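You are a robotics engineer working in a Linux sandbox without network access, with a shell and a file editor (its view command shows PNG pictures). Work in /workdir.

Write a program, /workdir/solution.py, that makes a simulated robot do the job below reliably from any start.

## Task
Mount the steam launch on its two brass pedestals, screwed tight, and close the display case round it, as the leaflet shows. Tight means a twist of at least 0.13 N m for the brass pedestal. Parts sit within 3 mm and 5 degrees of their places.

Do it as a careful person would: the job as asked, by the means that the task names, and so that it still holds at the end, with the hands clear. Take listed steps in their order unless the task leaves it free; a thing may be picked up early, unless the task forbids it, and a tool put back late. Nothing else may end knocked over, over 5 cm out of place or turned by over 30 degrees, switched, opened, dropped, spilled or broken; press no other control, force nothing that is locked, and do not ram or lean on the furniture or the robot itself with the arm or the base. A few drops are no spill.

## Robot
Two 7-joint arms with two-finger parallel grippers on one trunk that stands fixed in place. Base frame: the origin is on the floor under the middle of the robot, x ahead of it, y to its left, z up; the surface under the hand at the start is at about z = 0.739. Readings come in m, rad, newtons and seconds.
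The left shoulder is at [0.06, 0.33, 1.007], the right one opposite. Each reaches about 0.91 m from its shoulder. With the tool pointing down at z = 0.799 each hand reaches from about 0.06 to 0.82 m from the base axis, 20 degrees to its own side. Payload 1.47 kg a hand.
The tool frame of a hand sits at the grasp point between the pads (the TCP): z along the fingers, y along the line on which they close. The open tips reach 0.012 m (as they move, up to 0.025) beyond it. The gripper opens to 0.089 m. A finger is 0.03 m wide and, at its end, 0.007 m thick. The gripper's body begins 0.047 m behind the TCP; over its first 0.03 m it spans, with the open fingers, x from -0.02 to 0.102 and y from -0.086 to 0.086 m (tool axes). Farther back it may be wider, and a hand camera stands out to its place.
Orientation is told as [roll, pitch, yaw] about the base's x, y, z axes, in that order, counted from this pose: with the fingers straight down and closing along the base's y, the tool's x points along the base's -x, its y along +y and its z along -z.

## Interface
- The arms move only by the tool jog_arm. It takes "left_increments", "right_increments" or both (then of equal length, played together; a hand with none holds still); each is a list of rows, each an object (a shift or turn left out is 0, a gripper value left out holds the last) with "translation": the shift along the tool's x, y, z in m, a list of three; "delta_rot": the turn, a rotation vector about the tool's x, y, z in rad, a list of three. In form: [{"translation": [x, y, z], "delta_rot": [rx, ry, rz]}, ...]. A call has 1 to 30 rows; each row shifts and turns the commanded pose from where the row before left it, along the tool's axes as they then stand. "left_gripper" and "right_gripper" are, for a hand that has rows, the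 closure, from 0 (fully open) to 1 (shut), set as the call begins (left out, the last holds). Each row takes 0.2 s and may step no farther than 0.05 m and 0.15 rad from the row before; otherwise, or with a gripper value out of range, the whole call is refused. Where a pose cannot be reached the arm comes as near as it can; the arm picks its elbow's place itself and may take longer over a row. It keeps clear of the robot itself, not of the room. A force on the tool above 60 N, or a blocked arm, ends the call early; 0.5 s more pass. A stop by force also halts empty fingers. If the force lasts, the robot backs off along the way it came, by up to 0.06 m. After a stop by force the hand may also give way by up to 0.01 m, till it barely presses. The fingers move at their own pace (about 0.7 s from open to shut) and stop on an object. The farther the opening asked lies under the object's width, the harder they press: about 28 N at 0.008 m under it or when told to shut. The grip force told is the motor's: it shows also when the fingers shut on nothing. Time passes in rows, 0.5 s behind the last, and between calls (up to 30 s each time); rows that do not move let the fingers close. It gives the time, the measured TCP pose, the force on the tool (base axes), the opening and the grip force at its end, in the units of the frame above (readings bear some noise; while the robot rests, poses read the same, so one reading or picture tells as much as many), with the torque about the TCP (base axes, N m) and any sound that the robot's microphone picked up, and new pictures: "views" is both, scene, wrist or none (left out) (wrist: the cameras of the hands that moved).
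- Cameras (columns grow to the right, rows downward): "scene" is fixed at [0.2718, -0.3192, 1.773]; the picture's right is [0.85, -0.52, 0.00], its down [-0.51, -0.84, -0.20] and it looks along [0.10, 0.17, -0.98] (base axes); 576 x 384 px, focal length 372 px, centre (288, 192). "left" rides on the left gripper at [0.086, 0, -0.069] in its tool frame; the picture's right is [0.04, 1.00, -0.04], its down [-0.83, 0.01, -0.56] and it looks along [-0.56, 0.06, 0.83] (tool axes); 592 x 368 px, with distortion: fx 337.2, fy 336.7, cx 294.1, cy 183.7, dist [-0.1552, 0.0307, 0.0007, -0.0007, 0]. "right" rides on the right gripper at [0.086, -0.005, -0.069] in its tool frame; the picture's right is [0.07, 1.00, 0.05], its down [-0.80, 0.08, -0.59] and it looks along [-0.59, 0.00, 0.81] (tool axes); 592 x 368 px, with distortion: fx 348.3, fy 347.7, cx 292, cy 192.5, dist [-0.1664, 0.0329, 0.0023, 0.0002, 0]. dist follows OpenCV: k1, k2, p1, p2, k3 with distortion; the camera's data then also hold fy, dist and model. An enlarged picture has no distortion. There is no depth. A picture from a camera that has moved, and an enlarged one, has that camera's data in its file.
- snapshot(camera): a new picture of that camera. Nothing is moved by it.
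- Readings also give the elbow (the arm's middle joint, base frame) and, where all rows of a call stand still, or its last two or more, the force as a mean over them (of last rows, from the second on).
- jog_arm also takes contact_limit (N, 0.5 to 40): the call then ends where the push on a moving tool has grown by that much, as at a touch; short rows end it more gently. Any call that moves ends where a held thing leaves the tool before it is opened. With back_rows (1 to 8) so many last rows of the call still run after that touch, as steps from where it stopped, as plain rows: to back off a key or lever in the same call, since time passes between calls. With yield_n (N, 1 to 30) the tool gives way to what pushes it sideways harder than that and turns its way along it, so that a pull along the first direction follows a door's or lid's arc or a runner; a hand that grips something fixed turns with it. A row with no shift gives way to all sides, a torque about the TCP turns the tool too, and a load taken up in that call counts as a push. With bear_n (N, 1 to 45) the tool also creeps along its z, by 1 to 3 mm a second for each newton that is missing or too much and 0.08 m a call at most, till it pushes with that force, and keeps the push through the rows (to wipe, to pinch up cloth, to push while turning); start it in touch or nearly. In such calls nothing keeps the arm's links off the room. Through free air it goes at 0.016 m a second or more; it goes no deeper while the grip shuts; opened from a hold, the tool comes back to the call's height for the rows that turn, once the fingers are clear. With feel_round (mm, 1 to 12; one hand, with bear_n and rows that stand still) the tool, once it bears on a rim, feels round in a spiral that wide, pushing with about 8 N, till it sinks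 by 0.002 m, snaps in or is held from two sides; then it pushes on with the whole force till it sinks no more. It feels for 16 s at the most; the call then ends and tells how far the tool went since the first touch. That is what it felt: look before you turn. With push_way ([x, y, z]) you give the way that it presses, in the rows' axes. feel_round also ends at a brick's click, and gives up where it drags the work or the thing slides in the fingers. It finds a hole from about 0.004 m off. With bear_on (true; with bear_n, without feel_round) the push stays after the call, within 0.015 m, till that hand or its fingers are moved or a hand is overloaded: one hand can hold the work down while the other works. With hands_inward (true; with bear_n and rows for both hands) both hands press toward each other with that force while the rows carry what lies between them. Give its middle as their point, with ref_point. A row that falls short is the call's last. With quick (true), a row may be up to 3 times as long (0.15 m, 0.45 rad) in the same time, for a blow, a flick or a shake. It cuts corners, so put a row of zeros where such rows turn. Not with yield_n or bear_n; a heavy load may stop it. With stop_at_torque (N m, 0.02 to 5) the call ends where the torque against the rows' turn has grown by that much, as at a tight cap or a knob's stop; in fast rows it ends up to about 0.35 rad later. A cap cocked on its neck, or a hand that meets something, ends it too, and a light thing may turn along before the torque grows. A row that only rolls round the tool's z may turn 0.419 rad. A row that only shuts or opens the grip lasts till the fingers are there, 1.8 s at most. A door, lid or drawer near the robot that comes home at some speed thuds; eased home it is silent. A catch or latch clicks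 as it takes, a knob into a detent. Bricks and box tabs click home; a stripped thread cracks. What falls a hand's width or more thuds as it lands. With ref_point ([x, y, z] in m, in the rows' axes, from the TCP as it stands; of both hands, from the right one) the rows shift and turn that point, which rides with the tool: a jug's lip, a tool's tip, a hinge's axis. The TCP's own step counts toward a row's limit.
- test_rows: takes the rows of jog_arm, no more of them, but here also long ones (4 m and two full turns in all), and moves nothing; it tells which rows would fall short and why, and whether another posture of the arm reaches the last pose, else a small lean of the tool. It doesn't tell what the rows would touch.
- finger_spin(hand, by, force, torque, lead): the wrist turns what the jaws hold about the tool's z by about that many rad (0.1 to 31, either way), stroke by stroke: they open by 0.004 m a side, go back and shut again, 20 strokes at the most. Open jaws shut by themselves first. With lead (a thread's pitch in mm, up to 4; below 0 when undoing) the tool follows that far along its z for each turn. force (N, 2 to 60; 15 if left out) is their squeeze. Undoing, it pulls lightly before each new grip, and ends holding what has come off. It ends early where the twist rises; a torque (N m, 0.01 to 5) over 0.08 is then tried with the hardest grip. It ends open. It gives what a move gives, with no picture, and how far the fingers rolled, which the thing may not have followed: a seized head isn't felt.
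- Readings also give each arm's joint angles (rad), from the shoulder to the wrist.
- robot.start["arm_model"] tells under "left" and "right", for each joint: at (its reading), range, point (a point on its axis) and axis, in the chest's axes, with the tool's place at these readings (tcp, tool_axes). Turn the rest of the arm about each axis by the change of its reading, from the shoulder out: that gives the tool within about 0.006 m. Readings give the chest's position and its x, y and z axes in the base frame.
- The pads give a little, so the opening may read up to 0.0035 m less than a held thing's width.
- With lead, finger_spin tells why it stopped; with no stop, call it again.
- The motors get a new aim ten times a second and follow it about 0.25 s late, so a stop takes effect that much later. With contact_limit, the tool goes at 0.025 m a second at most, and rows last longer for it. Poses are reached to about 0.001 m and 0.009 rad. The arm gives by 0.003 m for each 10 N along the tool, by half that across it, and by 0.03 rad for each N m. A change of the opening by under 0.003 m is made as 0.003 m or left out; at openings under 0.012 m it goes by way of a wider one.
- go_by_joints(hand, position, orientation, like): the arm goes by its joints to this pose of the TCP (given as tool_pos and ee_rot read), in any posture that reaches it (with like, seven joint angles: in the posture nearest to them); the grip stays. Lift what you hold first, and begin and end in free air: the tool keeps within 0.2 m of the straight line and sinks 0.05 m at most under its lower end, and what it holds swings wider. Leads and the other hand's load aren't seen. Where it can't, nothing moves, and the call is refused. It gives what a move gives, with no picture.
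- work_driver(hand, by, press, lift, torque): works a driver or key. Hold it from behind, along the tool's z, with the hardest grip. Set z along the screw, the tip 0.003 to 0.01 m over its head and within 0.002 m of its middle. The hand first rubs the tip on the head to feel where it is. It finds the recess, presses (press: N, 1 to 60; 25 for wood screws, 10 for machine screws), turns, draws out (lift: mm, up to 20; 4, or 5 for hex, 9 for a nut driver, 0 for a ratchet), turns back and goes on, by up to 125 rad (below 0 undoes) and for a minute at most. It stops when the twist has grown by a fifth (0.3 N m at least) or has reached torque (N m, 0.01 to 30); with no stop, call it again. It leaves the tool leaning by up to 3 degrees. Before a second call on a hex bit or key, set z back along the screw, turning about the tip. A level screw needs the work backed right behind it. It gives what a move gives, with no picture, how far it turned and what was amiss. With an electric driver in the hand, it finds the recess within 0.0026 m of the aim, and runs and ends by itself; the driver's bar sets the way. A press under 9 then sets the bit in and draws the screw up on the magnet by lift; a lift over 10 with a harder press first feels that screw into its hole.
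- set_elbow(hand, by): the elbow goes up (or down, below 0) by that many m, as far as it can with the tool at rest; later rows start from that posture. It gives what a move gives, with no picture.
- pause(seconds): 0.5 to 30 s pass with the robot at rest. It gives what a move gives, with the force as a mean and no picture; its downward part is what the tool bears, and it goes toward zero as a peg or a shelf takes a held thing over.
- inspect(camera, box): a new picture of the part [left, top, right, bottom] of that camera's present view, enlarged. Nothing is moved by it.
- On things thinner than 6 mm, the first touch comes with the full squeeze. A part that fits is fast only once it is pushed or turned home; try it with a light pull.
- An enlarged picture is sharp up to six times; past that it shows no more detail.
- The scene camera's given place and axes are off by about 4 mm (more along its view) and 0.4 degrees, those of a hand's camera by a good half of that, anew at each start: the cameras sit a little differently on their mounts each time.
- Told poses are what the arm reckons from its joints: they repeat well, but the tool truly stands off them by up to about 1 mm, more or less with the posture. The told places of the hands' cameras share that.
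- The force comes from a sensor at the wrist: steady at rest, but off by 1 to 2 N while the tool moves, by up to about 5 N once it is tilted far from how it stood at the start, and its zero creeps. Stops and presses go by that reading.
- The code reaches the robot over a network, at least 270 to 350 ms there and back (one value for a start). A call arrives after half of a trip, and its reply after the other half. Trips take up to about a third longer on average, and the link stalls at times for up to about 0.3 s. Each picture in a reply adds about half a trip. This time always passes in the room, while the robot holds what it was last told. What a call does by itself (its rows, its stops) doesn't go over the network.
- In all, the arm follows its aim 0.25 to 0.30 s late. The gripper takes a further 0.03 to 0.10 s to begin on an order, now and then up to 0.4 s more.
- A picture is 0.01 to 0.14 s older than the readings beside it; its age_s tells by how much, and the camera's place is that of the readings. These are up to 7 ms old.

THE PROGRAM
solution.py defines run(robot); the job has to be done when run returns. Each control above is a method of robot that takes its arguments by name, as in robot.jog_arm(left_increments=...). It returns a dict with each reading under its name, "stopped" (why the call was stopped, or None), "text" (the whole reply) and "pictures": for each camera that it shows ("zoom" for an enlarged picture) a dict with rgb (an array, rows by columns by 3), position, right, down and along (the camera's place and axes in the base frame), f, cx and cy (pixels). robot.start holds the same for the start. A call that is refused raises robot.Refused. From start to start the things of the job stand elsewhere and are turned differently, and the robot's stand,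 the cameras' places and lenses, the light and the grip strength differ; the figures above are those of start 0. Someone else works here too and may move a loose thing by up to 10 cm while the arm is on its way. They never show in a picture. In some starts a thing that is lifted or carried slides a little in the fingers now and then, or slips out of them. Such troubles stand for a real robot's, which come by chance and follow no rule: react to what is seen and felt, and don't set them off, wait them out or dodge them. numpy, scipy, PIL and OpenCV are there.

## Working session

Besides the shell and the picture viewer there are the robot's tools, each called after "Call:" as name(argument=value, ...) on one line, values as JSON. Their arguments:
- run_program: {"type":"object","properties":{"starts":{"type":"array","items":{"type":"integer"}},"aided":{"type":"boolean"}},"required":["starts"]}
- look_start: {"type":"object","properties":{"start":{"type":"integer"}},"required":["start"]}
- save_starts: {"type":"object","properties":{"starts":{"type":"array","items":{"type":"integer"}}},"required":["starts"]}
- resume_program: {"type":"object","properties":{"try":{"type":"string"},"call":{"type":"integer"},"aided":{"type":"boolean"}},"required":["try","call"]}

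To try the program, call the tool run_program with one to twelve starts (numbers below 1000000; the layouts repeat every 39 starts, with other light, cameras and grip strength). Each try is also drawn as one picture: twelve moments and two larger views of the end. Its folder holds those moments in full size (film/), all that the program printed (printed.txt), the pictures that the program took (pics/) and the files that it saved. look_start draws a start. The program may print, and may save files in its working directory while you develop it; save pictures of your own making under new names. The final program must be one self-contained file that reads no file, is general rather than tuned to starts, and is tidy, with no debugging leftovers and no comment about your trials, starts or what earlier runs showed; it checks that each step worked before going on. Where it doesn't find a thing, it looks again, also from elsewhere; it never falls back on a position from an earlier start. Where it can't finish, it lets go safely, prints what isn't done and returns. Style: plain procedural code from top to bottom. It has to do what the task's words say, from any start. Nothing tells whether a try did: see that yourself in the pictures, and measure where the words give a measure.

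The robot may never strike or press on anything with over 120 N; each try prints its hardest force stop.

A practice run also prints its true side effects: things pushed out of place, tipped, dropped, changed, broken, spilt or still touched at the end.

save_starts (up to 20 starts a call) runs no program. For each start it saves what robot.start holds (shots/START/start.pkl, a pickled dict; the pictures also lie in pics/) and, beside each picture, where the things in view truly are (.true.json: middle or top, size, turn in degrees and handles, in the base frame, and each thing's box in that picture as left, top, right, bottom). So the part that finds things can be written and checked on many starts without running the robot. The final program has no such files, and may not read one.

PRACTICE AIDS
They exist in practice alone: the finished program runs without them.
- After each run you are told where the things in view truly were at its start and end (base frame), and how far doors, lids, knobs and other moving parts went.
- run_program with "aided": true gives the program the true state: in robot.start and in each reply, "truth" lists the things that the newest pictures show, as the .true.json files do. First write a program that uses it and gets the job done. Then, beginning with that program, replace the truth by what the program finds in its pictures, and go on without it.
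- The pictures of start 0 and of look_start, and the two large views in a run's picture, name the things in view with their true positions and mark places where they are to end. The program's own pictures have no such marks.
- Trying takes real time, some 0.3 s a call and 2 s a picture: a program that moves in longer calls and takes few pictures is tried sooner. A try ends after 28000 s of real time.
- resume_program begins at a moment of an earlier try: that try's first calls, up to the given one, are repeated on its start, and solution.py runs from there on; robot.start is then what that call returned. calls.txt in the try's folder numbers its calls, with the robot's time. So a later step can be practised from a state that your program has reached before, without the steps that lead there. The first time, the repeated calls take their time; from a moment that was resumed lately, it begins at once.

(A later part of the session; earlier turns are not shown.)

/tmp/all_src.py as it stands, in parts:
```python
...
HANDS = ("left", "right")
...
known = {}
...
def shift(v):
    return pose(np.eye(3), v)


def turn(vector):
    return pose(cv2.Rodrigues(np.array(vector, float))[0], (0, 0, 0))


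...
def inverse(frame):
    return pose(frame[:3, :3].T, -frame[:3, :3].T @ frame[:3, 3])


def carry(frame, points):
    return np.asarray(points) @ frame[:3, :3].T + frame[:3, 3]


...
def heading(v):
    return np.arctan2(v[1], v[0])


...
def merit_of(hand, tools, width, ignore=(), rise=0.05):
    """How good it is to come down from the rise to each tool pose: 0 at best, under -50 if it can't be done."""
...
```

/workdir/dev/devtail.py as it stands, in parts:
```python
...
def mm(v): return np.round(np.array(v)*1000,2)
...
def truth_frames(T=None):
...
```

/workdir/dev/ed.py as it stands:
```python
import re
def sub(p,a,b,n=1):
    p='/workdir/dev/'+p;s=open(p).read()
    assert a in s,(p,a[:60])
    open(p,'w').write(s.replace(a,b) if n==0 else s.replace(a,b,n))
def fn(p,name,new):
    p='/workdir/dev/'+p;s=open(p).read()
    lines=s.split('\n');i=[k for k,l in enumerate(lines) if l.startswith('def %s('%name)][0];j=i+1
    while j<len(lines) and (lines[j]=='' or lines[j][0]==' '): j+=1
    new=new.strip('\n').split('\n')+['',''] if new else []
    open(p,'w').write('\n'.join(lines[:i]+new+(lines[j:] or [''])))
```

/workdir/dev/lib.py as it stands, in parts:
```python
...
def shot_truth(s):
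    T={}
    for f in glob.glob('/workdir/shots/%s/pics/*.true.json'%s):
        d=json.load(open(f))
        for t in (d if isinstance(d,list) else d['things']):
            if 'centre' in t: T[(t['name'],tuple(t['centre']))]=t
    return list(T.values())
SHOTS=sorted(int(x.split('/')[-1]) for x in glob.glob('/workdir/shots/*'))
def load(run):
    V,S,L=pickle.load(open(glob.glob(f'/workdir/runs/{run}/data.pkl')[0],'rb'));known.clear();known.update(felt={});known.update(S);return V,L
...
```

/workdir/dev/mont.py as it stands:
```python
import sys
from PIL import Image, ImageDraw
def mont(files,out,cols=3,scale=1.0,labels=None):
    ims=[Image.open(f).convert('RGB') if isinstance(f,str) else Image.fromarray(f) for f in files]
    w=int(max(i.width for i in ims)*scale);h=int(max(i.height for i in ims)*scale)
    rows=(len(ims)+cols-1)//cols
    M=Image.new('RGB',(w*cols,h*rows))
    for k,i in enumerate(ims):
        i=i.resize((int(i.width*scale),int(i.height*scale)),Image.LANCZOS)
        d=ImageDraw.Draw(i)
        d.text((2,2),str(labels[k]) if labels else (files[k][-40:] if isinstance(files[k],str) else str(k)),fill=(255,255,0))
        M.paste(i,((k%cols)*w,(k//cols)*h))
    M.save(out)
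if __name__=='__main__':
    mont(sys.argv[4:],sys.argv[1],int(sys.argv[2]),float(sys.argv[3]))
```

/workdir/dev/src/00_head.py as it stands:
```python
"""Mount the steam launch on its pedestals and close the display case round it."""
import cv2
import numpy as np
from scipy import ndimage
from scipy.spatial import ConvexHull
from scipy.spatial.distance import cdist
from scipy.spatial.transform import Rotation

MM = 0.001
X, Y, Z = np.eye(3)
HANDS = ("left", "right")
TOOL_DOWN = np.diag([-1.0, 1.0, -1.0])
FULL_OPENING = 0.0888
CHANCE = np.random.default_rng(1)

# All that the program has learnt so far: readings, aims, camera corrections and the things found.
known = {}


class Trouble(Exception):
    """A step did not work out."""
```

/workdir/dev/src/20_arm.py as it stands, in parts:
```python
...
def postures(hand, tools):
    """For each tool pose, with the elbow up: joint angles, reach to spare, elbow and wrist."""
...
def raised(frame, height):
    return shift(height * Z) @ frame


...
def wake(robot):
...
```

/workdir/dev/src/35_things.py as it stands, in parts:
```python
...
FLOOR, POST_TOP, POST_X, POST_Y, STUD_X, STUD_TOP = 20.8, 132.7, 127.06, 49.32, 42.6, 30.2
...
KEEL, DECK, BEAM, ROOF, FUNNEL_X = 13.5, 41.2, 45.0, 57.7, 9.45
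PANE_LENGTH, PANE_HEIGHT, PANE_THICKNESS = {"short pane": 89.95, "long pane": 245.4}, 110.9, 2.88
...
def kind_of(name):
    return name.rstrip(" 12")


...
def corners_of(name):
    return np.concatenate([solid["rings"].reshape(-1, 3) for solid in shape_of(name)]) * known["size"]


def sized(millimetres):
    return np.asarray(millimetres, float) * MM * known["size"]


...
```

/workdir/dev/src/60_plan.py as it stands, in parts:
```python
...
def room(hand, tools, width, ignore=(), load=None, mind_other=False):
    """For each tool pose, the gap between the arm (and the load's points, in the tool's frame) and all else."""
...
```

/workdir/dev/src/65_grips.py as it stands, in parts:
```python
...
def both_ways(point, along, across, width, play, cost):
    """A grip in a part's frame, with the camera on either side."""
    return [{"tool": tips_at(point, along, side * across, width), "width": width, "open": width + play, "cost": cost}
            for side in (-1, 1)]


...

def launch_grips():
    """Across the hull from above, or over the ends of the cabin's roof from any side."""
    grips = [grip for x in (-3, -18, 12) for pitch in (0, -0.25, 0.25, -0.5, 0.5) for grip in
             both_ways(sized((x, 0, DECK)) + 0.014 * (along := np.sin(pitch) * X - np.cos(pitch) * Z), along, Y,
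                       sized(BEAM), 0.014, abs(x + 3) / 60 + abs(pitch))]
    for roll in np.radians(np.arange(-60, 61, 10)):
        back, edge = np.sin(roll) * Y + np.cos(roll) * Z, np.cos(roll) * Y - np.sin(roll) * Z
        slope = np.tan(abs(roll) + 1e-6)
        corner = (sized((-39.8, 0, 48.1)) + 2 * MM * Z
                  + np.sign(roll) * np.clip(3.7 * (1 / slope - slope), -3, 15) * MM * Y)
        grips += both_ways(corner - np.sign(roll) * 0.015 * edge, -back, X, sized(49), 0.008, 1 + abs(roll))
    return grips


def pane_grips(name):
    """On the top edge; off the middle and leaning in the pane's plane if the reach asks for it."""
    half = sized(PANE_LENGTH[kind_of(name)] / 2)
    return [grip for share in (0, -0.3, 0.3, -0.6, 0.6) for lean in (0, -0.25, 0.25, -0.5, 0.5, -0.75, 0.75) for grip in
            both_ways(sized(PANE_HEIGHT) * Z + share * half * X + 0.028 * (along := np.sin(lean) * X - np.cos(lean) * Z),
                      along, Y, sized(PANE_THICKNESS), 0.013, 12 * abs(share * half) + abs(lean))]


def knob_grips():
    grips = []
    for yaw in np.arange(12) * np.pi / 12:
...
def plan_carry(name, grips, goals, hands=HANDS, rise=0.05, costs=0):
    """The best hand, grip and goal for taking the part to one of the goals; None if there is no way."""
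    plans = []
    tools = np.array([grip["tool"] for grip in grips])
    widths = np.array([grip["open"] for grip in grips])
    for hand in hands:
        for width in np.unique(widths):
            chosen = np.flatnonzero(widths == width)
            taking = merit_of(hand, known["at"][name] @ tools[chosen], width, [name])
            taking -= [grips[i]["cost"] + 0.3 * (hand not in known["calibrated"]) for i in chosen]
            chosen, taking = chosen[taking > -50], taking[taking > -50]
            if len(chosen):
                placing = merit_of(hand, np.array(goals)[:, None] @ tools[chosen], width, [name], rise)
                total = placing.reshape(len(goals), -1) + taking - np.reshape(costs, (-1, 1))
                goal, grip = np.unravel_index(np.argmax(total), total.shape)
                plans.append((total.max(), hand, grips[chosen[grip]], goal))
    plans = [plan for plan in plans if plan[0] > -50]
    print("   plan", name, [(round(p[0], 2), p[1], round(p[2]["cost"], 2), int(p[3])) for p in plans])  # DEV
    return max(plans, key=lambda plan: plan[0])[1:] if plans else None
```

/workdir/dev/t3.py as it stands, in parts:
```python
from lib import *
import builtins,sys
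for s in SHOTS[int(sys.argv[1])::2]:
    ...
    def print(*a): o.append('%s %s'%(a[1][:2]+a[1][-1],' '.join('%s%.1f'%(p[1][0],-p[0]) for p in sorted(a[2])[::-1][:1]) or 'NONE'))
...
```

```bash
cd /workdir/dev; python3 - <<'E'
from ed import *
fn('src/65_grips.py','launch_grips','''
def launch_grips():
    """Across the hull from above, or over the ends of the cabin's roof from any side."""
    grips = []
    for x, pitch in product((-3, -18, 12), (0, -0.25, 0.25, -0.5, 0.5)):
        along = np.sin(pitch) * X - np.cos(pitch) * Z
        grips += both_ways(sized((x, 0, DECK)) + 0.014 * along, along, Y, sized(BEAM), 0.014,
                           abs(x + 3) / 60 + abs(pitch))
    for roll in np.radians(np.arange(-60, 61, 10)):
        back, edge = np.sin(roll) * Y + np.cos(roll) * Z, np.cos(roll) * Y - np.sin(roll) * Z
        slope = np.tan(abs(roll) + 1e-6)
        corner = (sized((-39.8, 0, 48.1)) + 2 * MM * Z
                  + np.sign(roll) * np.clip(3.7 * (1 / slope - slope), -3, 15) * MM * Y)
        grips += both_ways(corner - np.sign(roll) * 0.015 * edge, -back, X, sized(49), 0.008, 1 + abs(roll))
    return grips
''')
fn('src/65_grips.py','pane_grips','''
def pane_grips(name):
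    """On the top edge; off the middle and leaning in the pane's plane if the reach asks for it."""
    half, grips = sized(PANE_LENGTH[kind_of(name)] / 2), []
    for share, lean in product((0, -0.3, 0.3, -0.6, 0.6), (0, -0.25, 0.25, -0.5, 0.5, -0.75, 0.75)):
        along = np.sin(lean) * X - np.cos(lean) * Z
        grips += both_ways(sized(PANE_HEIGHT) * Z + share * half * X + 0.028 * along, along, Y,
                           sized(PANE_THICKNESS), 0.013, 12 * abs(share * half) + abs(lean))
    return grips
''')
sub('src/00_head.py','import cv2\n','from itertools import product\n\nimport cv2\n')
E
time (python3 t3.py 0 > /tmp/a0.txt 2>&1 & python3 t3.py 1 > /tmp/a1.txt 2>&1; wait); cat /tmp/a0.txt /tmp/a1.txt | sort -n
```

```text
   plan launch [(np.float64(-0.5), 'left', 0.5, 0), (np.float64(-1.48), 'right', np.float64(1.35), 0), (np.float64(-0.32), 'right', 0.25, 0)]
   plan launch [(np.float64(-0.87), 'left', 0.25, 0), (np.float64(-1.0), 'right', np.float64(1.0), 0), (np.float64(-0.16), 'right', 0.0, 0)]
   plan launch [(np.float64(-1.0), 'left', np.float64(1.0), 0), (np.float64(-0.0), 'left', 0.0, 0), (np.float64(-1.17), 'right', np.float64(1.17), 0), (np.float64(0.0), 'right', 0.0, 0)]
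   plan launch [(np.float64(-1.0), 'left', np.float64(1.0), 0), (np.float64(-0.01), 'left', 0.0, 0), (np.float64(-1.17), 'right', np.float64(1.0), 0), (np.float64(-0.01), 'right', 0.0, 0)]
   plan launch [(np.float64(-1.0), 'left', np.float64(1.0), 0), (np.float64(-0.03), 'left', 0.0, 0), (np.float64(-1.0), 'right', np.float64(1.0), 0), (np.float64(0.0), 'right', 0.0, 0)]
   plan launch [(np.float64(-1.0), 'left', np.float64(1.0), 0), (np.float64(0.0), 'left', 0.0, 0), (np.float64(-1.0), 'right', np.float64(1.0), 0), (np.float64(0.0), 'right', 0.0, 0)]
   plan launch [(np.float64(-1.0), 'left', np.float64(1.0), 0), (np.float64(0.0), 'left', 0.0, 0), (np.float64(-1.0), 'right', np.float64(1.0), 0), (np.float64(0.0), 'right', 0.0, 0)]
   plan launch [(np.float64(-1.0), 'left', np.float64(1.0), 0), (np.float64(0.0), 'left', 0.0, 0), (np.float64(-1.0), 'right', np.float64(1.0), 0), (np.float64(0.0), 'right', 0.0, 0)]
   plan launch [(np.float64(-1.0), 'left', np.float64(1.0), 0), (np.float64(0.0), 'left', 0.0, 0), (np.float64(-1.0), 'right', np.float64(1.0), 0), (np.float64(0.0), 'right', 0.0, 0)]
   plan launch [(np.float64(-1.0), 'left', np.float64(1.0), 0), (np.float64(0.0), 'left', 0.0, 0), (np.float64(-1.17), 'right', np.float64(1.17), 0), (np.float64(-0.25), 'right', 0.25, 0)]
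   plan launch [(np.float64(-1.01), 'left', np.float64(1.0), 0), (np.float64(-0.13), 'left', 0.0, 0), (np.float64(-1.01), 'right', np.float64(1.0), 0), (np.float64(0.0), 'right', 0.0, 0)]
   plan launch [(np.float64(-1.01), 'left', np.float64(1.0), 0), (np.float64(-0.17), 'left', 0.0, 0), (np.float64(-1.17), 'right', np.float64(1.17), 0), (np.float64(-0.44), 'right', 0.25, 0)]
   plan launch [(np.float64(-1.01), 'left', np.float64(1.0), 0), (np.float64(-0.25), 'left', 0.25, 0), (np.float64(-1.0), 'right', np.float64(1.0), 0), (np.float64(0.0), 'right', 0.0, 0)]
   plan launch [(np.float64(-1.17), 'left', np.float64(1.17), 0), (np.float64(-0.01), 'left', 0.0, 0), (np.float64(-1.0), 'right', np.float64(1.0), 0), (np.float64(0.0), 'right', 0.0, 0)]
   plan launch [(np.float64(-1.17), 'left', np.float64(1.17), 0), (np.float64(0.0), 'left', 0.0, 0), (np.float64(-1.35), 'right', np.float64(1.35), 0), (np.float64(-0.08), 'right', 0.0, 0)]
   plan launch [(np.float64(-1.18), 'left', np.float64(1.17), 0), (np.float64(-0.52), 'left', 0.5, 0), (np.float64(-1.0), 'right', np.float64(1.0), 0), (np.float64(0.0), 'right', 0.0, 0)]
   plan launch [(np.float64(-1.2), 'left', np.float64(1.17), 0), (np.float64(-0.39), 'left', 0.25, 0), (np.float64(-1.17), 'right', np.float64(1.17), 0), (np.float64(-0.06), 'right', 0.0, 0)]
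   plan launch [(np.float64(-1.21), 'left', np.float64(1.17), 0), (np.float64(-0.52), 'left', 0.5, 0), (np.float64(-1.0), 'right', np.float64(1.0), 0), (np.float64(0.0), 'right', 0.0, 0)]
   plan launch [(np.float64(-1.21), 'left', np.float64(1.17), 0), (np.float64(-1.34), 'left', 0.5, 0), (np.float64(-1.36), 'right', np.float64(1.35), 0), (np.float64(-0.0), 'right', 0.0, 0)]
   plan launch [(np.float64(-1.28), 'left', np.float64(1.17), 0), (np.float64(-0.35), 'left', 0.25, 0), (np.float64(-1.0), 'right', np.float64(1.0), 0), (np.float64(-0.0), 'right', 0.0, 0)]
   plan launch [(np.float64(-1.36), 'left', np.float64(1.35), 0), (np.float64(-1.11), 'left', 0.5, 0), (np.float64(-1.0), 'right', np.float64(1.0), 0), (np.float64(0.0), 'right', 0.0, 0)]
   plan launch [(np.float64(-1.42), 'left', np.float64(1.35), 0), (np.float64(-0.66), 'left', 0.5, 0), (np.float64(-1.0), 'right', np.float64(1.0), 0), (np.float64(0.0), 'right', 0.0, 0)]
   plan launch [(np.float64(-1.47), 'left', np.float64(1.35), 0), (np.float64(-0.52), 'left', 0.5, 0), (np.float64(-1.0), 'right', np.float64(1.0), 0), (np.float64(0.0), 'right', 0.0, 0)]
   plan launch [(np.float64(-1.47), 'left', np.float64(1.35), 0), (np.float64(-0.85), 'left', 0.75, 0), (np.float64(-1.0), 'right', np.float64(1.0), 0), (np.float64(0.0), 'right', 0.0, 0)]
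   plan launch [(np.float64(-1.54), 'left', np.float64(1.52), 0), (np.float64(-0.26), 'left', 0.25, 0), (np.float64(-1.0), 'right', np.float64(1.0), 0), (np.float64(0.0), 'right', 0.0, 0)]
   plan launch [(np.float64(-1.68), 'left', np.float64(1.17), 0), (np.float64(-0.14), 'left', 0.0, 0), (np.float64(-1.0), 'right', np.float64(1.0), 0), (np.float64(0.0), 'right', 0.0, 0)]
   plan launch [(np.float64(-1.78), 'left', np.float64(1.17), 0), (np.float64(-0.33), 'left', 0.25, 0), (np.float64(-1.17), 'right', np.float64(1.17), 0), (np.float64(0.0), 'right', 0.0, 0)]
   plan launch [(np.float64(-2.23), 'left', np.float64(1.35), 0), (np.float64(-0.83), 'left', 0.5, 0), (np.float64(-1.0), 'right', np.float64(1.0), 0), (np.float64(0.0), 'right', 0.0, 0)]
   plan launch [(np.float64(-2.58), 'left', np.float64(1.35), 0), (np.float64(-1.59), 'right', np.float64(1.35), 0)]
   plan lid [(np.float64(-0.0), 'left', np.float64(0.0), 0), (np.float64(-0.03), 'right', np.float64(0.0), 0)]
   plan lid [(np.float64(-0.0), 'left', np.float64(0.0), 0), (np.float64(-0.04), 'right', np.float64(0.0), 0)]
   plan lid [(np.float64(-0.0), 'left', np.float64(0.0), 0), (np.float64(-0.15), 'right', np.float64(0.0), 0)]
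   plan lid [(np.float64(-0.0), 'left', np.float64(0.0), 0), (np.float64(-0.38), 'right', np.float64(0.38), 0)]
   plan lid [(np.float64(-0.0), 'left', np.float64(0.0), 0), (np.float64(-0.38), 'right', np.float64(0.38), 0)]
   plan lid [(np.float64(-0.0), 'right', np.float64(0.0), 0)]
   plan lid [(np.float64(-0.0), 'right', np.float64(0.0), 0)]
   plan lid [(np.float64(-0.0), 'right', np.float64(0.0), 0)]
   plan lid [(np.float64(-0.0), 'right', np.float64(0.0), 0)]
   plan lid [(np.float64(-0.0), 'right', np.float64(0.0), 0)]
   plan lid [(np.float64(-0.01), 'left', np.float64(0.0), 0), (np.float64(-0.45), 'right', np.float64(0.38), 0)]
   plan lid [(np.float64(-0.19), 'left', np.float64(0.0), 0), (np.float64(-0.5), 'right', np.float64(0.45), 0)]
   plan lid [(np.float64(-0.38), 'left', np.float64(0.38), 0), (np.float64(-0.0), 'right', np.float64(0.0), 0)]
   plan lid [(np.float64(-0.38), 'left', np.float64(0.38), 0), (np.float64(-0.52), 'right', np.float64(0.45), 0)]
   plan lid [(np.float64(-0.38), 'left', np.float64(0.38), 0), (np.float64(-0.83), 'right', np.float64(0.83), 0)]
   plan lid [(np.float64(-0.38), 'left', np.float64(0.38), 1), (np.float64(-0.38), 'right', np.float64(0.38), 1)]
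   plan lid [(np.float64(-0.41), 'right', np.float64(0.38), 0)]
   plan lid [(np.float64(-0.53), 'left', np.float64(0.45), 0), (np.float64(-0.04), 'right', np.float64(0.0), 0)]
   plan lid [(np.float64(-0.53), 'left', np.float64(0.52), 0), (np.float64(-0.01), 'right', np.float64(0.0), 0)]
   plan lid [(np.float64(-0.53), 'left', np.float64(0.52), 0), (np.float64(-0.38), 'right', np.float64(0.38), 0)]
   plan lid [(np.float64(-0.69), 'left', np.float64(0.52), 0), (np.float64(-0.03), 'right', np.float64(0.0), 0)]
   plan lid [(np.float64(-0.79), 'left', np.float64(0.75), 0), (np.float64(-0.57), 'right', np.float64(0.52), 0)]
   plan lid [(np.float64(-0.83), 'left', np.float64(0.83), 0), (np.float64(-0.0), 'right', np.float64(0.0), 0)]
   plan lid [(np.float64(-0.84), 'left', np.float64(0.52), 0), (np.float64(-0.06), 'right', np.float64(0.0), 0)]
   plan lid [(np.float64(-0.93), 'left', np.float64(0.75), 0), (np.float64(-0.0), 'right', np.float64(0.0), 0)]
   plan lid [(np.float64(-0.98), 'left', np.float64(0.63), 0), (np.float64(-0.59), 'right', np.float64(0.59), 0)]
   plan lid [(np.float64(-0.98), 'left', np.float64(0.83), 0), (np.float64(-0.01), 'right', np.float64(0.0), 0)]
   plan lid [(np.float64(-1.02), 'left', np.float64(0.9), 0), (np.float64(-0.0), 'right', np.float64(0.0), 0)]
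   plan lid [(np.float64(-1.05), 'left', np.float64(0.83), 1), (np.float64(-0.38), 'right', np.float64(0.38), 0)]
   plan lid [(np.float64(-1.09), 'left', np.float64(1.04), 0), (np.float64(-0.0), 'right', np.float64(0.0), 1)]
   plan lid [(np.float64(-1.14), 'left', np.float64(1.04), 1), (np.float64(-0.32), 'right', np.float64(0.0), 0)]
   plan lid [(np.float64(-1.29), 'left', np.float64(0.96), 0), (np.float64(-0.09), 'right', np.float64(0.0), 0)]
   plan lid [(np.float64(-1.36), 'left', np.float64(0.83), 1), (np.float64(-0.0), 'right', np.float64(0.0), 0)]
   plan lid [(np.float64(-1.44), 'left', np.float64(1.04), 0), (np.float64(-0.0), 'right', np.float64(0.0), 0)]
   plan lid [(np.float64(-1.47), 'left', np.float64(1.01), 0), (np.float64(-0.03), 'right', np.float64(0.0), 0)]
   plan lid [(np.float64(-1.61), 'left', np.float64(1.01), 0), (np.float64(-0.38), 'right', np.float64(0.38), 1)]
   plan lid [(np.float64(-1.71), 'left', np.float64(0.96), 1), (np.float64(-0.0), 'right', np.float64(0.0), 0)]
   plan lid [(np.float64(-1.89), 'left', np.float64(0.83), 0), (np.float64(-0.0), 'right', np.float64(0.0), 0)]
   plan long pane 1 [(np.float64(-0.0), 'left', np.float64(0.0), 0), (np.float64(-0.4), 'right', np.float64(0.25), 1)]
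   plan long pane 1 [(np.float64(-0.0), 'left', np.float64(0.0), 0), (np.float64(-1.24), 'right', np.float64(0.94), 0)]
   plan long pane 1 [(np.float64(-0.0), 'left', np.float64(0.0), 0)]
   plan long pane 1 [(np.float64(-0.01), 'left', np.float64(0.0), 0), (np.float64(-0.76), 'right', np.float64(0.5), 0)]
   plan long pane 1 [(np.float64(-0.01), 'left', np.float64(0.0), 0)]
   plan long pane 1 [(np.float64(-0.02), 'left', np.float64(0.0), 0), (np.float64(-3.69), 'right', np.float64(1.42), 0)]
   plan long pane 1 [(np.float64(-0.02), 'left', np.float64(0.0), 0)]
   plan long pane 1 [(np.float64(-0.03), 'left', np.float64(0.0), 0)]
   plan long pane 1 [(np.float64(-0.05), 'left', np.float64(0.0), 0), (np.float64(-1.07), 'right', np.float64(0.5), 0)]
   plan long pane 1 [(np.float64(-0.06), 'left', np.float64(0.0), 0)]
   plan long pane 1 [(np.float64(-0.09), 'left', np.float64(0.0), 0)]
   plan long pane 1 [(np.float64(-0.17), 'left', np.float64(0.0), 0), (np.float64(-0.67), 'right', np.float64(0.5), 0)]
   plan long pane 1 [(np.float64(-0.32), 'left', np.float64(0.25), 1)]
   plan long pane 1 [(np.float64(-0.66), 'left', np.float64(0.0), 0), (np.float64(-2.54), 'right', np.float64(0.95), 1)]
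   plan long pane 1 [(np.float64(-0.68), 'right', np.float64(0.25), 0)]
   plan long pane 1 [(np.float64(-0.69), 'left', np.float64(0.0), 0)]
   plan long pane 1 [(np.float64(-0.85), 'left', np.float64(0.46), 1)]
   plan long pane 1 [(np.float64(-1.5), 'left', np.float64(1.16), 1), (np.float64(-0.77), 'right', np.float64(0.5), 0)]
   plan long pane 1 [(np.float64(-2.68), 'right', np.float64(1.37), 1)]
   plan long pane 1 [(np.float64(0.0), 'left', np.float64(0.0), 0), (np.float64(-0.66), 'right', np.float64(0.25), 0)]
   plan long pane 1 [(np.float64(0.0), 'left', np.float64(0.0), 0), (np.float64(-0.87), 'right', np.float64(0.5), 0)]
   plan long pane 1 [(np.float64(0.0), 'left', np.float64(0.0), 0), (np.float64(-1.06), 'right', np.float64(0.5), 0)]
   plan long pane 1 [(np.float64(0.0), 'left', np.float64(0.0), 0)]
   plan long pane 1 [(np.float64(0.0), 'left', np.float64(0.0), 0)]
   plan long pane 1 [(np.float64(0.0), 'left', np.float64(0.0), 0)]
   plan long pane 1 [(np.float64(0.0), 'left', np.float64(0.0), 0)]
   plan long pane 1 [(np.float64(0.0), 'left', np.float64(0.0), 0)]
   plan long pane 1 [(np.float64(0.0), 'left', np.float64(0.0), 0)]
   plan long pane 1 [(np.float64(0.0), 'left', np.float64(0.0), 0)]
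   plan long pane 1 [(np.float64(0.0), 'left', np.float64(0.0), 0)]
   plan long pane 1 [(np.float64(0.0), 'left', np.float64(0.0), 0)]
   plan long pane 1 [(np.float64(0.0), 'left', np.float64(0.0), 0)]
   plan long pane 1 [(np.float64(0.0), 'left', np.float64(0.0), 0)]
   plan long pane 1 [(np.float64(0.0), 'left', np.float64(0.0), 0)]
   plan long pane 1 [(np.float64(0.0), 'left', np.float64(0.0), 0)]
   plan long pane 1 [(np.float64(0.0), 'left', np.float64(0.0), 0)]
   plan long pane 1 []
   plan long pane 1 []
   plan long pane 2 [(np.float64(-0.0), 'left', np.float64(0.0), 0), (np.float64(-0.75), 'right', np.float64(0.75), 0)]
   plan long pane 2 [(np.float64(-0.01), 'left', np.float64(0.0), 0)]
   plan long pane 2 [(np.float64(-0.06), 'left', np.float64(0.0), 0), (np.float64(-2.5), 'right', np.float64(1.2), 0)]
   plan long pane 2 [(np.float64(-0.07), 'left', np.float64(0.0), 0), (np.float64(-0.52), 'right', np.float64(0.5), 0)]
   plan long pane 2 [(np.float64(-0.1), 'left', np.float64(0.0), 0), (np.float64(-0.32), 'right', np.float64(0.25), 0)]
   plan long pane 2 [(np.float64(-0.12), 'left', np.float64(0.0), 0)]
   plan long pane 2 [(np.float64(-0.25), 'left', np.float64(0.25), 1), (np.float64(-0.25), 'right', np.float64(0.25), 0)]
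   plan long pane 2 [(np.float64(-0.25), 'left', np.float64(0.25), 1)]
   plan long pane 2 [(np.float64(-0.26), 'left', np.float64(0.25), 0)]
   plan long pane 2 [(np.float64(-0.32), 'left', np.float64(0.25), 1), (np.float64(-0.45), 'right', np.float64(0.25), 1)]
   plan long pane 2 [(np.float64(-0.47), 'left', np.float64(0.25), 1), (np.float64(-1.01), 'right', np.float64(0.75), 0)]
   plan long pane 2 [(np.float64(-0.53), 'left', np.float64(0.25), 0)]
   plan long pane 2 [(np.float64(-0.53), 'left', np.float64(0.25), 1), (np.float64(-0.56), 'right', np.float64(0.5), 1)]
   plan long pane 2 [(np.float64(-0.56), 'left', np.float64(0.25), 1), (np.float64(-2.57), 'right', np.float64(1.2), 1)]
   plan long pane 2 [(np.float64(-0.61), 'left', np.float64(0.45), 0), (np.float64(-0.62), 'right', np.float64(0.45), 1)]
   plan long pane 2 [(np.float64(-0.62), 'left', np.float64(0.46), 0)]
   plan long pane 2 [(np.float64(-0.74), 'right', np.float64(0.25), 0)]
   plan long pane 2 [(np.float64(-0.85), 'left', np.float64(0.69), 0)]
   plan long pane 2 [(np.float64(-0.96), 'left', np.float64(0.69), 0)]
   plan long pane 2 [(np.float64(-0.99), 'left', np.float64(0.7), 1), (np.float64(-1.33), 'right', np.float64(1.2), 1)]
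   plan long pane 2 [(np.float64(-1.06), 'left', np.float64(0.91), 1), (np.float64(-1.27), 'right', np.float64(0.5), 1)]
   plan long pane 2 [(np.float64(-1.38), 'left', np.float64(1.15), 0)]
   plan long pane 2 [(np.float64(-1.98), 'left', np.float64(0.7), 1)]
   plan long pane 2 [(np.float64(-2.04), 'left', np.float64(0.96), 1), (np.float64(-1.48), 'right', np.float64(1.21), 1)]
   plan long pane 2 [(np.float64(-3.2), 'left', np.float64(1.63), 1), (np.float64(-0.5), 'right', np.float64(0.5), 1)]
   plan long pane 2 [(np.float64(0.0), 'left', np.float64(0.0), 0), (np.float64(-0.13), 'right', np.float64(0.0), 0)]
   plan long pane 2 [(np.float64(0.0), 'left', np.float64(0.0), 0), (np.float64(-0.75), 'right', np.float64(0.75), 0)]
   plan long pane 2 [(np.float64(0.0), 'left', np.float64(0.0), 0), (np.float64(-1.07), 'right', np.float64(0.75), 0)]
   plan long pane 2 [(np.float64(0.0), 'left', np.float64(0.0), 0), (np.float64(-1.12), 'right', np.float64(0.75), 0)]
   plan long pane 2 [(np.float64(0.0), 'left', np.float64(0.0), 0), (np.float64(-1.31), 'right', np.float64(1.19), 0)]
   plan long pane 2 [(np.float64(0.0), 'left', np.float64(0.0), 0), (np.float64(-1.57), 'right', np.float64(1.19), 1)]
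   plan long pane 2 [(np.float64(0.0), 'left', np.float64(0.0), 0), (np.float64(-1.58), 'right', np.float64(1.2), 0)]
   plan long pane 2 [(np.float64(0.0), 'left', np.float64(0.0), 0), (np.float64(-2.96), 'right', np.float64(1.21), 1)]
   plan long pane 2 [(np.float64(0.0), 'left', np.float64(0.0), 0)]
   plan long pane 2 [(np.float64(0.0), 'left', np.float64(0.0), 0)]
   plan long pane 2 [(np.float64(0.0), 'left', np.float64(0.0), 0)]
   plan long pane 2 [(np.float64(0.0), 'left', np.float64(0.0), 0)]
   plan long pane 2 []
   plan short pane 1 [(np.float64(-0.0), 'left', np.float64(0.0), 0), (np.float64(-0.96), 'right', np.float64(0.41), 1)]
   plan short pane 1 [(np.float64(-0.0), 'left', np.float64(0.0), 1), (np.float64(-0.76), 'right', np.float64(0.5), 1)]
   plan short pane 1 [(np.float64(-0.01), 'left', np.float64(0.0), 0)]
   plan short pane 1 [(np.float64(-0.01), 'left', np.float64(0.0), 0)]
   plan short pane 1 [(np.float64(-0.01), 'left', np.float64(0.0), 1), (np.float64(-2.22), 'right', np.float64(0.67), 1)]
   plan short pane 1 [(np.float64(-0.01), 'left', np.float64(0.0), 1)]
   plan short pane 1 [(np.float64(-0.02), 'left', np.float64(0.0), 0)]
   plan short pane 1 [(np.float64(-0.02), 'left', np.float64(0.0), 1)]
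   plan short pane 1 [(np.float64(-0.03), 'left', np.float64(0.0), 0)]
   plan short pane 1 [(np.float64(-0.03), 'left', np.float64(0.0), 1)]
   plan short pane 1 [(np.float64(-0.07), 'left', np.float64(0.0), 0)]
   plan short pane 1 [(np.float64(-0.18), 'left', np.float64(0.16), 0)]
   plan short pane 1 [(np.float64(-0.24), 'left', np.float64(0.0), 0), (np.float64(-0.54), 'right', np.float64(0.25), 0)]
   plan short pane 1 [(np.float64(-0.3), 'left', np.float64(0.0), 0)]
   plan short pane 1 [(np.float64(-0.42), 'left', np.float64(0.16), 0)]
   plan short pane 1 [(np.float64(-0.44), 'left', np.float64(0.25), 1), (np.float64(-0.51), 'right', np.float64(0.25), 1)]
   plan short pane 1 [(np.float64(-0.48), 'left', np.float64(0.41), 0), (np.float64(-2.41), 'right', np.float64(0.66), 0)]
   plan short pane 1 [(np.float64(-0.6), 'left', np.float64(0.25), 0)]
   plan short pane 1 [(np.float64(-0.95), 'left', np.float64(0.42), 1), (np.float64(-0.39), 'right', np.float64(0.25), 1)]
   plan short pane 1 [(np.float64(-1.31), 'left', np.float64(0.41), 0), (np.float64(-5.07), 'right', np.float64(0.66), 0)]
   plan short pane 1 [(np.float64(-1.37), 'left', np.float64(0.32), 1)]
   plan short pane 1 [(np.float64(-1.58), 'left', np.float64(0.42), 0)]
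   plan short pane 1 [(np.float64(-1.9), 'left', np.float64(0.57), 1)]
   plan short pane 1 [(np.float64(-3.94), 'right', np.float64(0.82), 0)]
   plan short pane 1 [(np.float64(0.0), 'left', np.float64(0.0), 0), (np.float64(-0.12), 'right', np.float64(0.0), 0)]
   plan short pane 1 [(np.float64(0.0), 'left', np.float64(0.0), 0), (np.float64(-0.29), 'right', np.float64(0.25), 1)]
   plan short pane 1 [(np.float64(0.0), 'left', np.float64(0.0), 0), (np.float64(-0.43), 'right', np.float64(0.25), 1)]
   plan short pane 1 [(np.float64(0.0), 'left', np.float64(0.0), 0), (np.float64(-0.57), 'right', np.float64(0.41), 1)]
   plan short pane 1 [(np.float64(0.0), 'left', np.float64(0.0), 0), (np.float64(-0.69), 'right', np.float64(0.5), 1)]
   plan short pane 1 [(np.float64(0.0), 'left', np.float64(0.0), 0), (np.float64(-0.7), 'right', np.float64(0.5), 1)]
   plan short pane 1 [(np.float64(0.0), 'left', np.float64(0.0), 0)]
   plan short pane 1 [(np.float64(0.0), 'left', np.float64(0.0), 0)]
   plan short pane 1 [(np.float64(0.0), 'left', np.float64(0.0), 0)]
   plan short pane 1 [(np.float64(0.0), 'left', np.float64(0.0), 0)]
   plan short pane 1 [(np.float64(0.0), 'left', np.float64(0.0), 1)]
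   plan short pane 1 [(np.float64(0.0), 'left', np.float64(0.0), 1)]
   plan short pane 1 [(np.float64(0.0), 'left', np.float64(0.0), 1)]
   plan short pane 1 [(np.float64(0.0), 'left', np.float64(0.0), 1)]
   plan short pane 2 [(np.float64(-0.0), 'left', np.float64(0.0), 1), (np.float64(-0.5), 'right', np.float64(0.5), 1)]
   plan short pane 2 [(np.float64(-0.07), 'left', np.float64(0.0), 0), (np.float64(-2.73), 'right', np.float64(0.91), 0)]
   plan short pane 2 [(np.float64(-0.16), 'left', np.float64(0.16), 0)]
   plan short pane 2 [(np.float64(-0.17), 'left', np.float64(0.17), 0), (np.float64(-0.71), 'right', np.float64(0.67), 1)]
   plan short pane 2 [(np.float64(-0.25), 'left', np.float64(0.25), 1), (np.float64(-0.73), 'right', np.float64(0.66), 1)]
   plan short pane 2 [(np.float64(-0.25), 'right', np.float64(0.25), 0)]
   plan short pane 2 [(np.float64(-0.26), 'left', np.float64(0.17), 0)]
   plan short pane 2 [(np.float64(-0.28), 'left', np.float64(0.25), 0), (np.float64(-0.36), 'right', np.float64(0.25), 0)]
   plan short pane 2 [(np.float64(-0.29), 'right', np.float64(0.25), 0)]
   plan short pane 2 [(np.float64(-0.32), 'left', np.float64(0.17), 0), (np.float64(-1.6), 'right', np.float64(0.67), 1)]
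   plan short pane 2 [(np.float64(-0.32), 'left', np.float64(0.25), 0), (np.float64(-0.25), 'right', np.float64(0.25), 1)]
   plan short pane 2 [(np.float64(-0.34), 'left', np.float64(0.25), 0)]
   plan short pane 2 [(np.float64(-0.35), 'left', np.float64(0.25), 0)]
   plan short pane 2 [(np.float64(-0.37), 'left', np.float64(0.25), 0)]
   plan short pane 2 [(np.float64(-0.38), 'left', np.float64(0.25), 0), (np.float64(0.0), 'right', np.float64(0.0), 0)]
   plan short pane 2 [(np.float64(-0.51), 'left', np.float64(0.17), 0), (np.float64(-3.04), 'right', np.float64(0.92), 0)]
   plan short pane 2 [(np.float64(-0.55), 'left', np.float64(0.42), 0), (np.float64(-1.55), 'right', np.float64(0.67), 1)]
   plan short pane 2 [(np.float64(-0.69), 'left', np.float64(0.41), 0), (np.float64(-0.25), 'right', np.float64(0.25), 1)]
   plan short pane 2 [(np.float64(-0.74), 'left', np.float64(0.41), 0), (np.float64(-2.28), 'right', np.float64(0.66), 1)]
   plan short pane 2 [(np.float64(-0.88), 'left', np.float64(0.41), 0)]
   plan short pane 2 [(np.float64(-1.0), 'left', np.float64(0.41), 0), (np.float64(-0.0), 'right', np.float64(0.0), 0)]
   plan short pane 2 [(np.float64(-1.97), 'left', np.float64(0.57), 0), (np.float64(-0.26), 'right', np.float64(0.25), 1)]
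   plan short pane 2 [(np.float64(-2.28), 'left', np.float64(0.58), 0), (np.float64(-0.39), 'right', np.float64(0.25), 1)]
   plan short pane 2 [(np.float64(-2.69), 'left', np.float64(0.59), 0)]
   plan short pane 2 [(np.float64(0.0), 'left', np.float64(0.0), 0), (np.float64(-0.26), 'right', np.float64(0.25), 1)]
   plan short pane 2 [(np.float64(0.0), 'left', np.float64(0.0), 0), (np.float64(-0.59), 'right', np.float64(0.5), 1)]
   plan short pane 2 [(np.float64(0.0), 'left', np.float64(0.0), 0), (np.float64(-1.07), 'right', np.float64(0.91), 0)]
   plan short pane 2 [(np.float64(0.0), 'left', np.float64(0.0), 0), (np.float64(-1.35), 'right', np.float64(0.5), 1)]
   plan short pane 2 [(np.float64(0.0), 'left', np.float64(0.0), 0), (np.float64(-3.18), 'right', np.float64(0.91), 0)]
   plan short pane 2 [(np.float64(0.0), 'left', np.float64(0.0), 0)]
   plan short pane 2 [(np.float64(0.0), 'left', np.float64(0.0), 0)]
   plan short pane 2 [(np.float64(0.0), 'left', np.float64(0.0), 0)]
   plan short pane 2 [(np.float64(0.0), 'left', np.float64(0.0), 0)]
   plan short pane 2 [(np.float64(0.0), 'left', np.float64(0.0), 0)]
   plan short pane 2 [(np.float64(0.0), 'left', np.float64(0.0), 1), (np.float64(-0.75), 'right', np.float64(0.75), 1)]
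   plan short pane 2 [(np.float64(0.0), 'left', np.float64(0.0), 1), (np.float64(-0.75), 'right', np.float64(0.75), 1)]
   plan short pane 2 []
   plan short pane 2 []
0 
1 
2 
3 
4 
6 
7 
8 
9 
10 
11 
12 
13 
15 
16 
17 
18 
19 
20 
21 
22 
23 
24 
25 
26 
27 
28 
29 
30 
31 
32 
33 
34 
35 
36 
37 
38 
53 
real	0m17.394s
user	0m31.467s
sys	0m0.171s
```

View /workdir/start0/pics/000_scene.png

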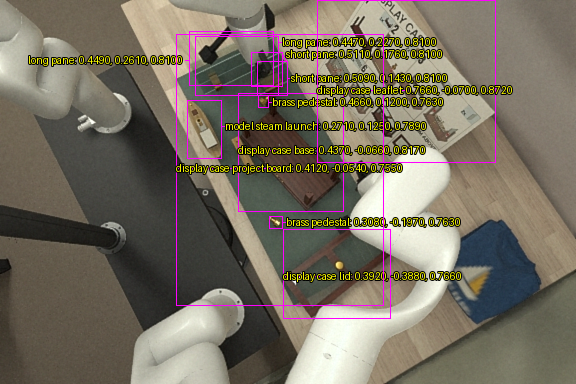

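```bash
cd /workdir/dev; sed -i 's/^    def print(\*a): o.append(\(.*\))$/    lib.print=lambda *a: o.append(\1)/; s/^import builtins,sys/import builtins,sys,lib/' t3.py; sed -i 's/\[(round(p\[0\], 2), p\[1\], round(p\[2\]\["cost"\], 2), int(p\[3\]))/[(round(float(p[0]), 2), p[1], round(float(p[2]["cost"]), 2), int(p[3]))/' src/65_grips.py
python3 t3.py 0 > /tmp/a0.txt 2>&1 & python3 t3.py 1 > /tmp/a1.txt 2>&1; wait; cat /tmp/a0.txt /tmp/a1.txt | sort -n | grep -E 'NONE|[lr][2-9]\.' | cut -c1-150
```

```text
3 sh1 l0.0 | sh2 l2.7 | lo1 l0.0 | lo2 l0.2 | lid r0.4
12 sh1 l0.0 | sh2 l0.3 | lo1 l-0.0 | lo2 l2.0 | lid r0.4
18 lah r-0.0 | sh1 l1.6 | sh2 l0.0 | lo1 NONE | lo2 l-0.0 | lid r0.3
22 lah r-0.0 | sh1 r3.9 | sh2 l0.2 | lo1 NONE | lo2 l0.5 | lid r0.0
27 sh1 r0.4 | sh2 r0.2 | lo1 r0.7 | lo2 NONE | lid r0.0
29 lah l-0.0 | sh1 l0.5 | sh2 l0.2 | lo1 r2.7 | lo2 l-0.0 | lid r0.4
31 lah r-0.0 | sh1 l0.3 | sh2 NONE | lo1 l0.0 | lo2 l1.4 | lid r0.0
33 lah r0.0 | sh1 l-0.0 | sh2 NONE | lo1 l0.0 | lo2 l0.6 | lid r0.0
```

```bash
cd /workdir/dev; cat > t4.py <<'E'
from lib import *
import builtins,sys,lib
for s in map(int,sys.argv[1:]):
    st=pickle.load(open(f'/workdir/shots/{s}/start.pkl','rb'))
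    class R: start=st
    wake(R);T=shot_truth(s);known['at']=truth_frames(T);known['size']=[t for t in T if 'base' in t['name']][0]['size'][0]/.288
    known['calibrated']=set(HANDS);B=known['at']['base']
    print(s,'base',B[:3,3].round(3),round(np.degrees(heading(B[:3,0]))),'board',known['at']['board'][:2,3].round(3),round(np.degrees(heading(known['at']['board'][:3,0]))))
    known['at']['launch']=B@shift(sized((0,0,37.7)))
    for k,c in(('short pane',(POST_X,0,FLOOR)),('long pane',(0,POST_Y,FLOOR))):
        for i in(1,2):
            n='%s %d'%(k,i)
            if n not in known['at']: continue
            G=[B@turn(i*np.pi*Z)@shift(sized(c))@turn((j+.5*(k[0]=='s'))*np.pi*Z) for j in(0,1)]
            g=pane_grips(n);tools=np.array([x['tool'] for x in g]);co=np.array([x['cost'] for x in g]);w=g[0]['open']
            o=[]
            for h in HANDS:
                t=merit_of(h,known['at'][n]@tools,w,[n])-co
                p=np.max([merit_of(h,x@tools,w,[n],.125) for x in G],0)-co
                o.append('%s take %.1f (%d) put %.1f (%d)'%(h[0],t.max(),(t>-50).sum(),p.max(),(p>-50).sum()))
            print('  ',n,known['at'][n][:2,3].round(2),'->',G[0][:2,3].round(2),' | '.join(o))
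E
python3 t4.py 3 18 22 27 29 31 33 9 36
```

```text
3 base [0.621 0.051 0.746] -72 board [0.568 0.045] 13
   short pane 1 [0.6 0.3] -> [0.58 0.18] l take -0.0 (26) put 0.0 (58) | r take -100.0 (0) put -0.5 (44)
   short pane 2 [0.61 0.27] -> [ 0.66 -0.07] l take -0.0 (26) put -0.6 (36) | r take -2.1 (2) put -0.2 (20)
   long pane 1 [0.51 0.37] -> [0.57 0.04] l take -0.0 (26) put 0.0 (62) | r take -3.7 (2) put 0.0 (64)
   long pane 2 [0.52 0.34] -> [0.67 0.07] l take -0.0 (34) put -0.2 (60) | r take -1.8 (4) put -100.0 (0)
18 base [ 0.566 -0.107  0.756] 72 board [ 0.494 -0.055] -13
   short pane 1 [0.64 0.16] -> [ 0.53 -0.23] l take -0.0 (13) put -0.5 (40) | r take -100.0 (0) put 0.0 (58)
   short pane 2 [0.63 0.13] -> [0.61 0.02] l take -0.0 (18) put -0.0 (34) | r take -0.9 (8) put -0.2 (58)
   long pane 1 [0.59 0.26] -> [ 0.61 -0.12] l take 0.0 (20) put -100.0 (0) | r take -100.0 (0) put -1.0 (34)
   long pane 2 [0.58 0.22] -> [ 0.52 -0.09] l take 0.0 (17) put 0.0 (64) | r take -1.8 (6) put 0.0 (64)
22 base [ 0.659 -0.076  0.753] 80 board [ 0.587 -0.094] -10
   short pane 1 [0.71 0.12] -> [ 0.64 -0.2 ] l take -0.2 (24) put -0.8 (24) | r take -1.9 (4) put 0.0 (42)
   short pane 2 [0.7  0.09] -> [0.68 0.05] l take -0.2 (20) put -0.2 (40) | r take -1.0 (6) put -0.5 (40)
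   long pane 1 [0.66 0.21] -> [ 0.71 -0.08] l take 0.0 (16) put -100.0 (0) | r take -3.6 (2) put -100.0 (0)
   long pane 2 [0.65 0.18] -> [ 0.61 -0.07] l take 0.0 (16) put -0.5 (56) | r take -1.6 (4) put 0.0 (64)
27 base [ 0.655 -0.192  0.758] -96 board [ 0.545 -0.169] -5
   short pane 1 [0.66 0.07] -> [ 0.67 -0.06] l take -0.0 (34) put -0.5 (44) | r take -0.4 (22) put -0.2 (58)
   short pane 2 [0.65 0.04] -> [ 0.64 -0.32] l take -0.0 (32) put -100.0 (0) | r take -0.4 (26) put 0.0 (24)
   long pane 1 [0.59 0.16] -> [ 0.6  -0.19] l take -0.0 (34) put -0.8 (18) | r take -0.7 (20) put 0.0 (64)
   long pane 2 [0.59 0.12] -> [ 0.71 -0.2 ] l take -0.0 (36) put -100.0 (0) | r take -0.4 (26) put -100.0 (0)
29 base [0.655 0.058 0.75 ] 76 board [0.588 0.03 ] 11
   short pane 1 [0.61 0.28] -> [ 0.62 -0.06] l take -0.3 (18) put -0.2 (36) | r take -2.4 (2) put 0.0 (58)
   short pane 2 [0.63 0.24] -> [0.69 0.18] l take -0.2 (20) put -0.2 (14) | r take -0.9 (8) put -100.0 (0)
   long pane 1 [0.55 0.34] -> [0.7  0.05] l take 0.0 (32) put -100.0 (0) | r take -2.7 (2) put -0.8 (34)
   long pane 2 [0.55 0.31] -> [0.61 0.07] l take 0.0 (34) put 0.0 (64) | r take -1.6 (4) put -0.2 (62)
31 base [ 0.634 -0.018  0.757] -85 board [0.583 0.008] -5
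   short pane 1 [0.69 0.25] -> [0.62 0.11] l take -0.3 (6) put 0.0 (58) | r take -100.0 (0) put -0.5 (48)
   short pane 2 [0.69 0.21] -> [ 0.65 -0.15] l take 0.0 (17) put -0.8 (28) | r take -2.4 (2) put 0.0 (30)
   long pane 1 [0.63 0.33] -> [ 0.58 -0.02] l take 0.0 (19) put -0.0 (64) | r take -100.0 (0) put 0.0 (64)
   long pane 2 [0.63 0.29] -> [ 0.68 -0.01] l take 0.0 (17) put -0.6 (36) | r take -100.0 (0) put -1.1 (24)
33 base [ 0.481 -0.017  0.745] -83 board [ 0.413 -0.047] -2
   short pane 1 [0.51 0.19] -> [0.47 0.11] l take 0.0 (26) put 0.0 (58) | r take -0.3 (28) put 0.0 (58)
   short pane 2 [0.51 0.16] -> [ 0.5  -0.15] l take -0.3 (8) put -0.1 (58) | r take -0.3 (12) put 0.0 (26)
   long pane 1 [0.44 0.28] -> [ 0.43 -0.02] l take -0.0 (19) put 0.0 (62) | r take -0.8 (20) put 0.0 (64)
   long pane 2 [0.44 0.24] -> [ 0.53 -0.01] l take -0.0 (29) put -0.6 (60) | r take -0.3 (30) put -0.6 (54)
9 base [ 0.584 -0.239  0.745] -95 board [ 0.522 -0.145] -11
   short pane 1 [0.66 0.08] -> [ 0.6  -0.11] l take -0.0 (24) put -0.3 (52) | r take -0.5 (12) put 0.0 (58)
   short pane 2 [0.65 0.04] -> [ 0.57 -0.37] l take -0.0 (22) put -100.0 (0) | r take -0.4 (16) put 0.0 (22)
   long pane 1 [0.61 0.17] -> [ 0.53 -0.23] l take 0.0 (20) put -0.6 (36) | r take -0.8 (14) put 0.0 (64)
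   long pane 2 [0.6  0.14] -> [ 0.63 -0.24] l take 0.0 (34) put -2.9 (4) | r take -0.4 (22) put -0.7 (44)
36 base [0.624 0.197 0.751] -86 board [0.552 0.204] 10
   short pane 1 [0.6  0.45] -> [0.62 0.32] l take 0.0 (13) put 0.0 (22) | r take -100.0 (0) put -100.0 (0)
   short pane 2 [0.6  0.42] -> [0.63 0.07] l take 0.0 (12) put 0.0 (58) | r take -100.0 (0) put -0.3 (48)
   long pane 1 [0.52 0.52] -> [0.58 0.19] l take 0.0 (34) put 0.0 (64) | r take -100.0 (0) put -0.7 (38)
   long pane 2 [0.52 0.48] -> [0.67 0.2 ] l take 0.0 (29) put -0.1 (34) | r take -100.0 (0) put -3.3 (4)
```

```bash
cd /workdir/dev; cat > t5.py <<'E'
from lib import *
import builtins,sys,lib
for s,i in((22,1),(27,2),(18,1),(29,1)):
    st=pickle.load(open(f'/workdir/shots/{s}/start.pkl','rb'))
    class R: start=st
    wake(R);T=shot_truth(s);known['at']=truth_frames(T);known['size']=[t for t in T if 'base' in t['name']][0]['size'][0]/.288
    B=known['at']['base'];n='long pane %d'%i
    a=known['arm']['left'];print(s,np.linalg.norm(a['upper']),np.linalg.norm(a['fore']),a['wrist'],a['points'][1],known['size'])
    G=B@turn(i*np.pi*Z)@shift(sized((0,POST_Y,FLOOR)))
    g=pane_grips(n);tools=G@np.array([x['tool'] for x in g]);w=g[0]['open']
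    for h in HANDS:
        sp=postures(h,raised(tools,.12))[1].reshape(5,7,2).max(2);print(h,'spare',mm(sp[0]).round(), mm(sp.max(0)).round())
        r=room(h,tools,w,[n]).reshape(5,7,2).max(2);print(h,'room',mm(r[0]).round())
E
python3 t5.py
```

```text
22 0.2977036207958373 0.3511146821196748 [-0.0761 -0.0001  0.2468] [0.0601 0.3302 1.007 ] 0.9965277777777778
left spare [ -85. -109.  -60. -132.  -38. -152.  -18.] [ -61.  -80.  -42.  -98.  -25. -114.  -10.]
left room [-2. -2. -2. -2. -2. -2. -2.]
right spare [ -13.   19.  -45.   48.  -75.   70. -102.] [ 19.  46.  -8.  68. -33.  86. -55.]
right room [-2. -2. -2. -2. -2. -2. -2.]
27 0.29770380795383455 0.351118000108226 [-0.0761  0.0001  0.2468] [0.0599 0.33   1.007 ] 1.0451388888888888
left spare [-150. -185. -116. -217.  -83. -246.  -55.] [-113. -143.  -83. -171.  -54. -196.  -29.]
left room [-14.   2.   2.  -3.  -4.  -4.  -5.]
right spare [ 13.  31.  -6.  48. -24.  60. -39.] [30. 42. 18. 51.  6. 61. -3.]
right room [-14.   2.   2.  -3.  -4.  -4.  -5.]
18 0.29764351101140113 0.35116054732842633 [-0.0761 -0.      0.2468] [0.0601 0.3298 1.007 ] 1.0347222222222223
left spare [ -37.  -60.  -15.  -81.    6. -100.   23.] [-15. -32.   1. -47.  16. -61.  28.]
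left room [ -0.   2.  -3.   4.  -9.   6. -14.]
right spare [ 76. 115.  37. 149.   2. 174. -29.] [116. 148.  82. 176.  51. 196.  24.]
right room [ -0.   2.  -3.   4.  -9.   6. -14.]
29 0.29769067496626284 0.35120139521362936 [-0.0761  0.0001  0.2468] [0.0599 0.3301 1.007 ] 0.9895833333333334
left spare [-21. -31. -10. -42.  -0. -52.   7.] [-12. -17.  -8. -21.  -0. -26.   8.]
left room [ 0. 10. -1. 10.  4. 16.  2.]
right spare [ -60.  -16. -104.   24. -146.   56. -182.] [ -14.   26.  -55.   62.  -93.   90. -126.]
right room [ 0. 10. -1. 11.  4. 16.  2.]
```

```bash
cd /workdir/dev; cat > t5.py <<'E'
from lib import *
for s in SHOTS:
    if s>38 and s!=53: continue
    T=shot_truth(s);known['size']=1;A=truth_frames(T)
    for t in T:
        if 'leaflet' in t['name']:
            c=carry(inverse(A['board']),t['centre']); b=carry(inverse(A['board'])@A['base'],corners_of('base'))
            print(s,mm(c).round(),round(t['yaw']-np.degrees(heading(A['board'][:3,0]))),t.get('tilt'),mm(t['size']).round(),'base far',mm(b[:,0].max()).round()); break
E
python3 t5.py
```

```text
0 [354.   3. 121.] -82 0 [420. 193. 265.] base far 123.0
6 [ 284. -108.  121.] -91 0 [420. 193. 265.] base far 132.0
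7 [315. -32. 121.] -81 0 [420. 193. 265.] base far 152.0
10 [318. 106. 121.] -86 0 [420. 193. 265.] base far 195.0
11 [325.   5. 121.] -85 0 [420. 193. 265.] base far 194.0
15 [324. -88. 121.] -90 0 [420. 193. 265.] base far 160.0
16 [306. -55. 121.] -88 0 [420. 193. 265.] base far 142.0
17 [338.  67. 121.] -103 0 [420. 193. 265.] base far 176.0
19 [310.  37. 121.] -99 0 [420. 193. 265.] base far 127.0
26 [321. -37. 122.] -94 0 [420. 193. 265.] base far 134.0
33 [349. -11. 121.] -90 0 [420. 193. 265.] base far 155.0
37 [ 331. -117.  121.] -101 0 [420. 193. 265.] base far 146.0
53 [331.  72. 120.] -85 0 [420. 193. 265.] base far 228.0
```

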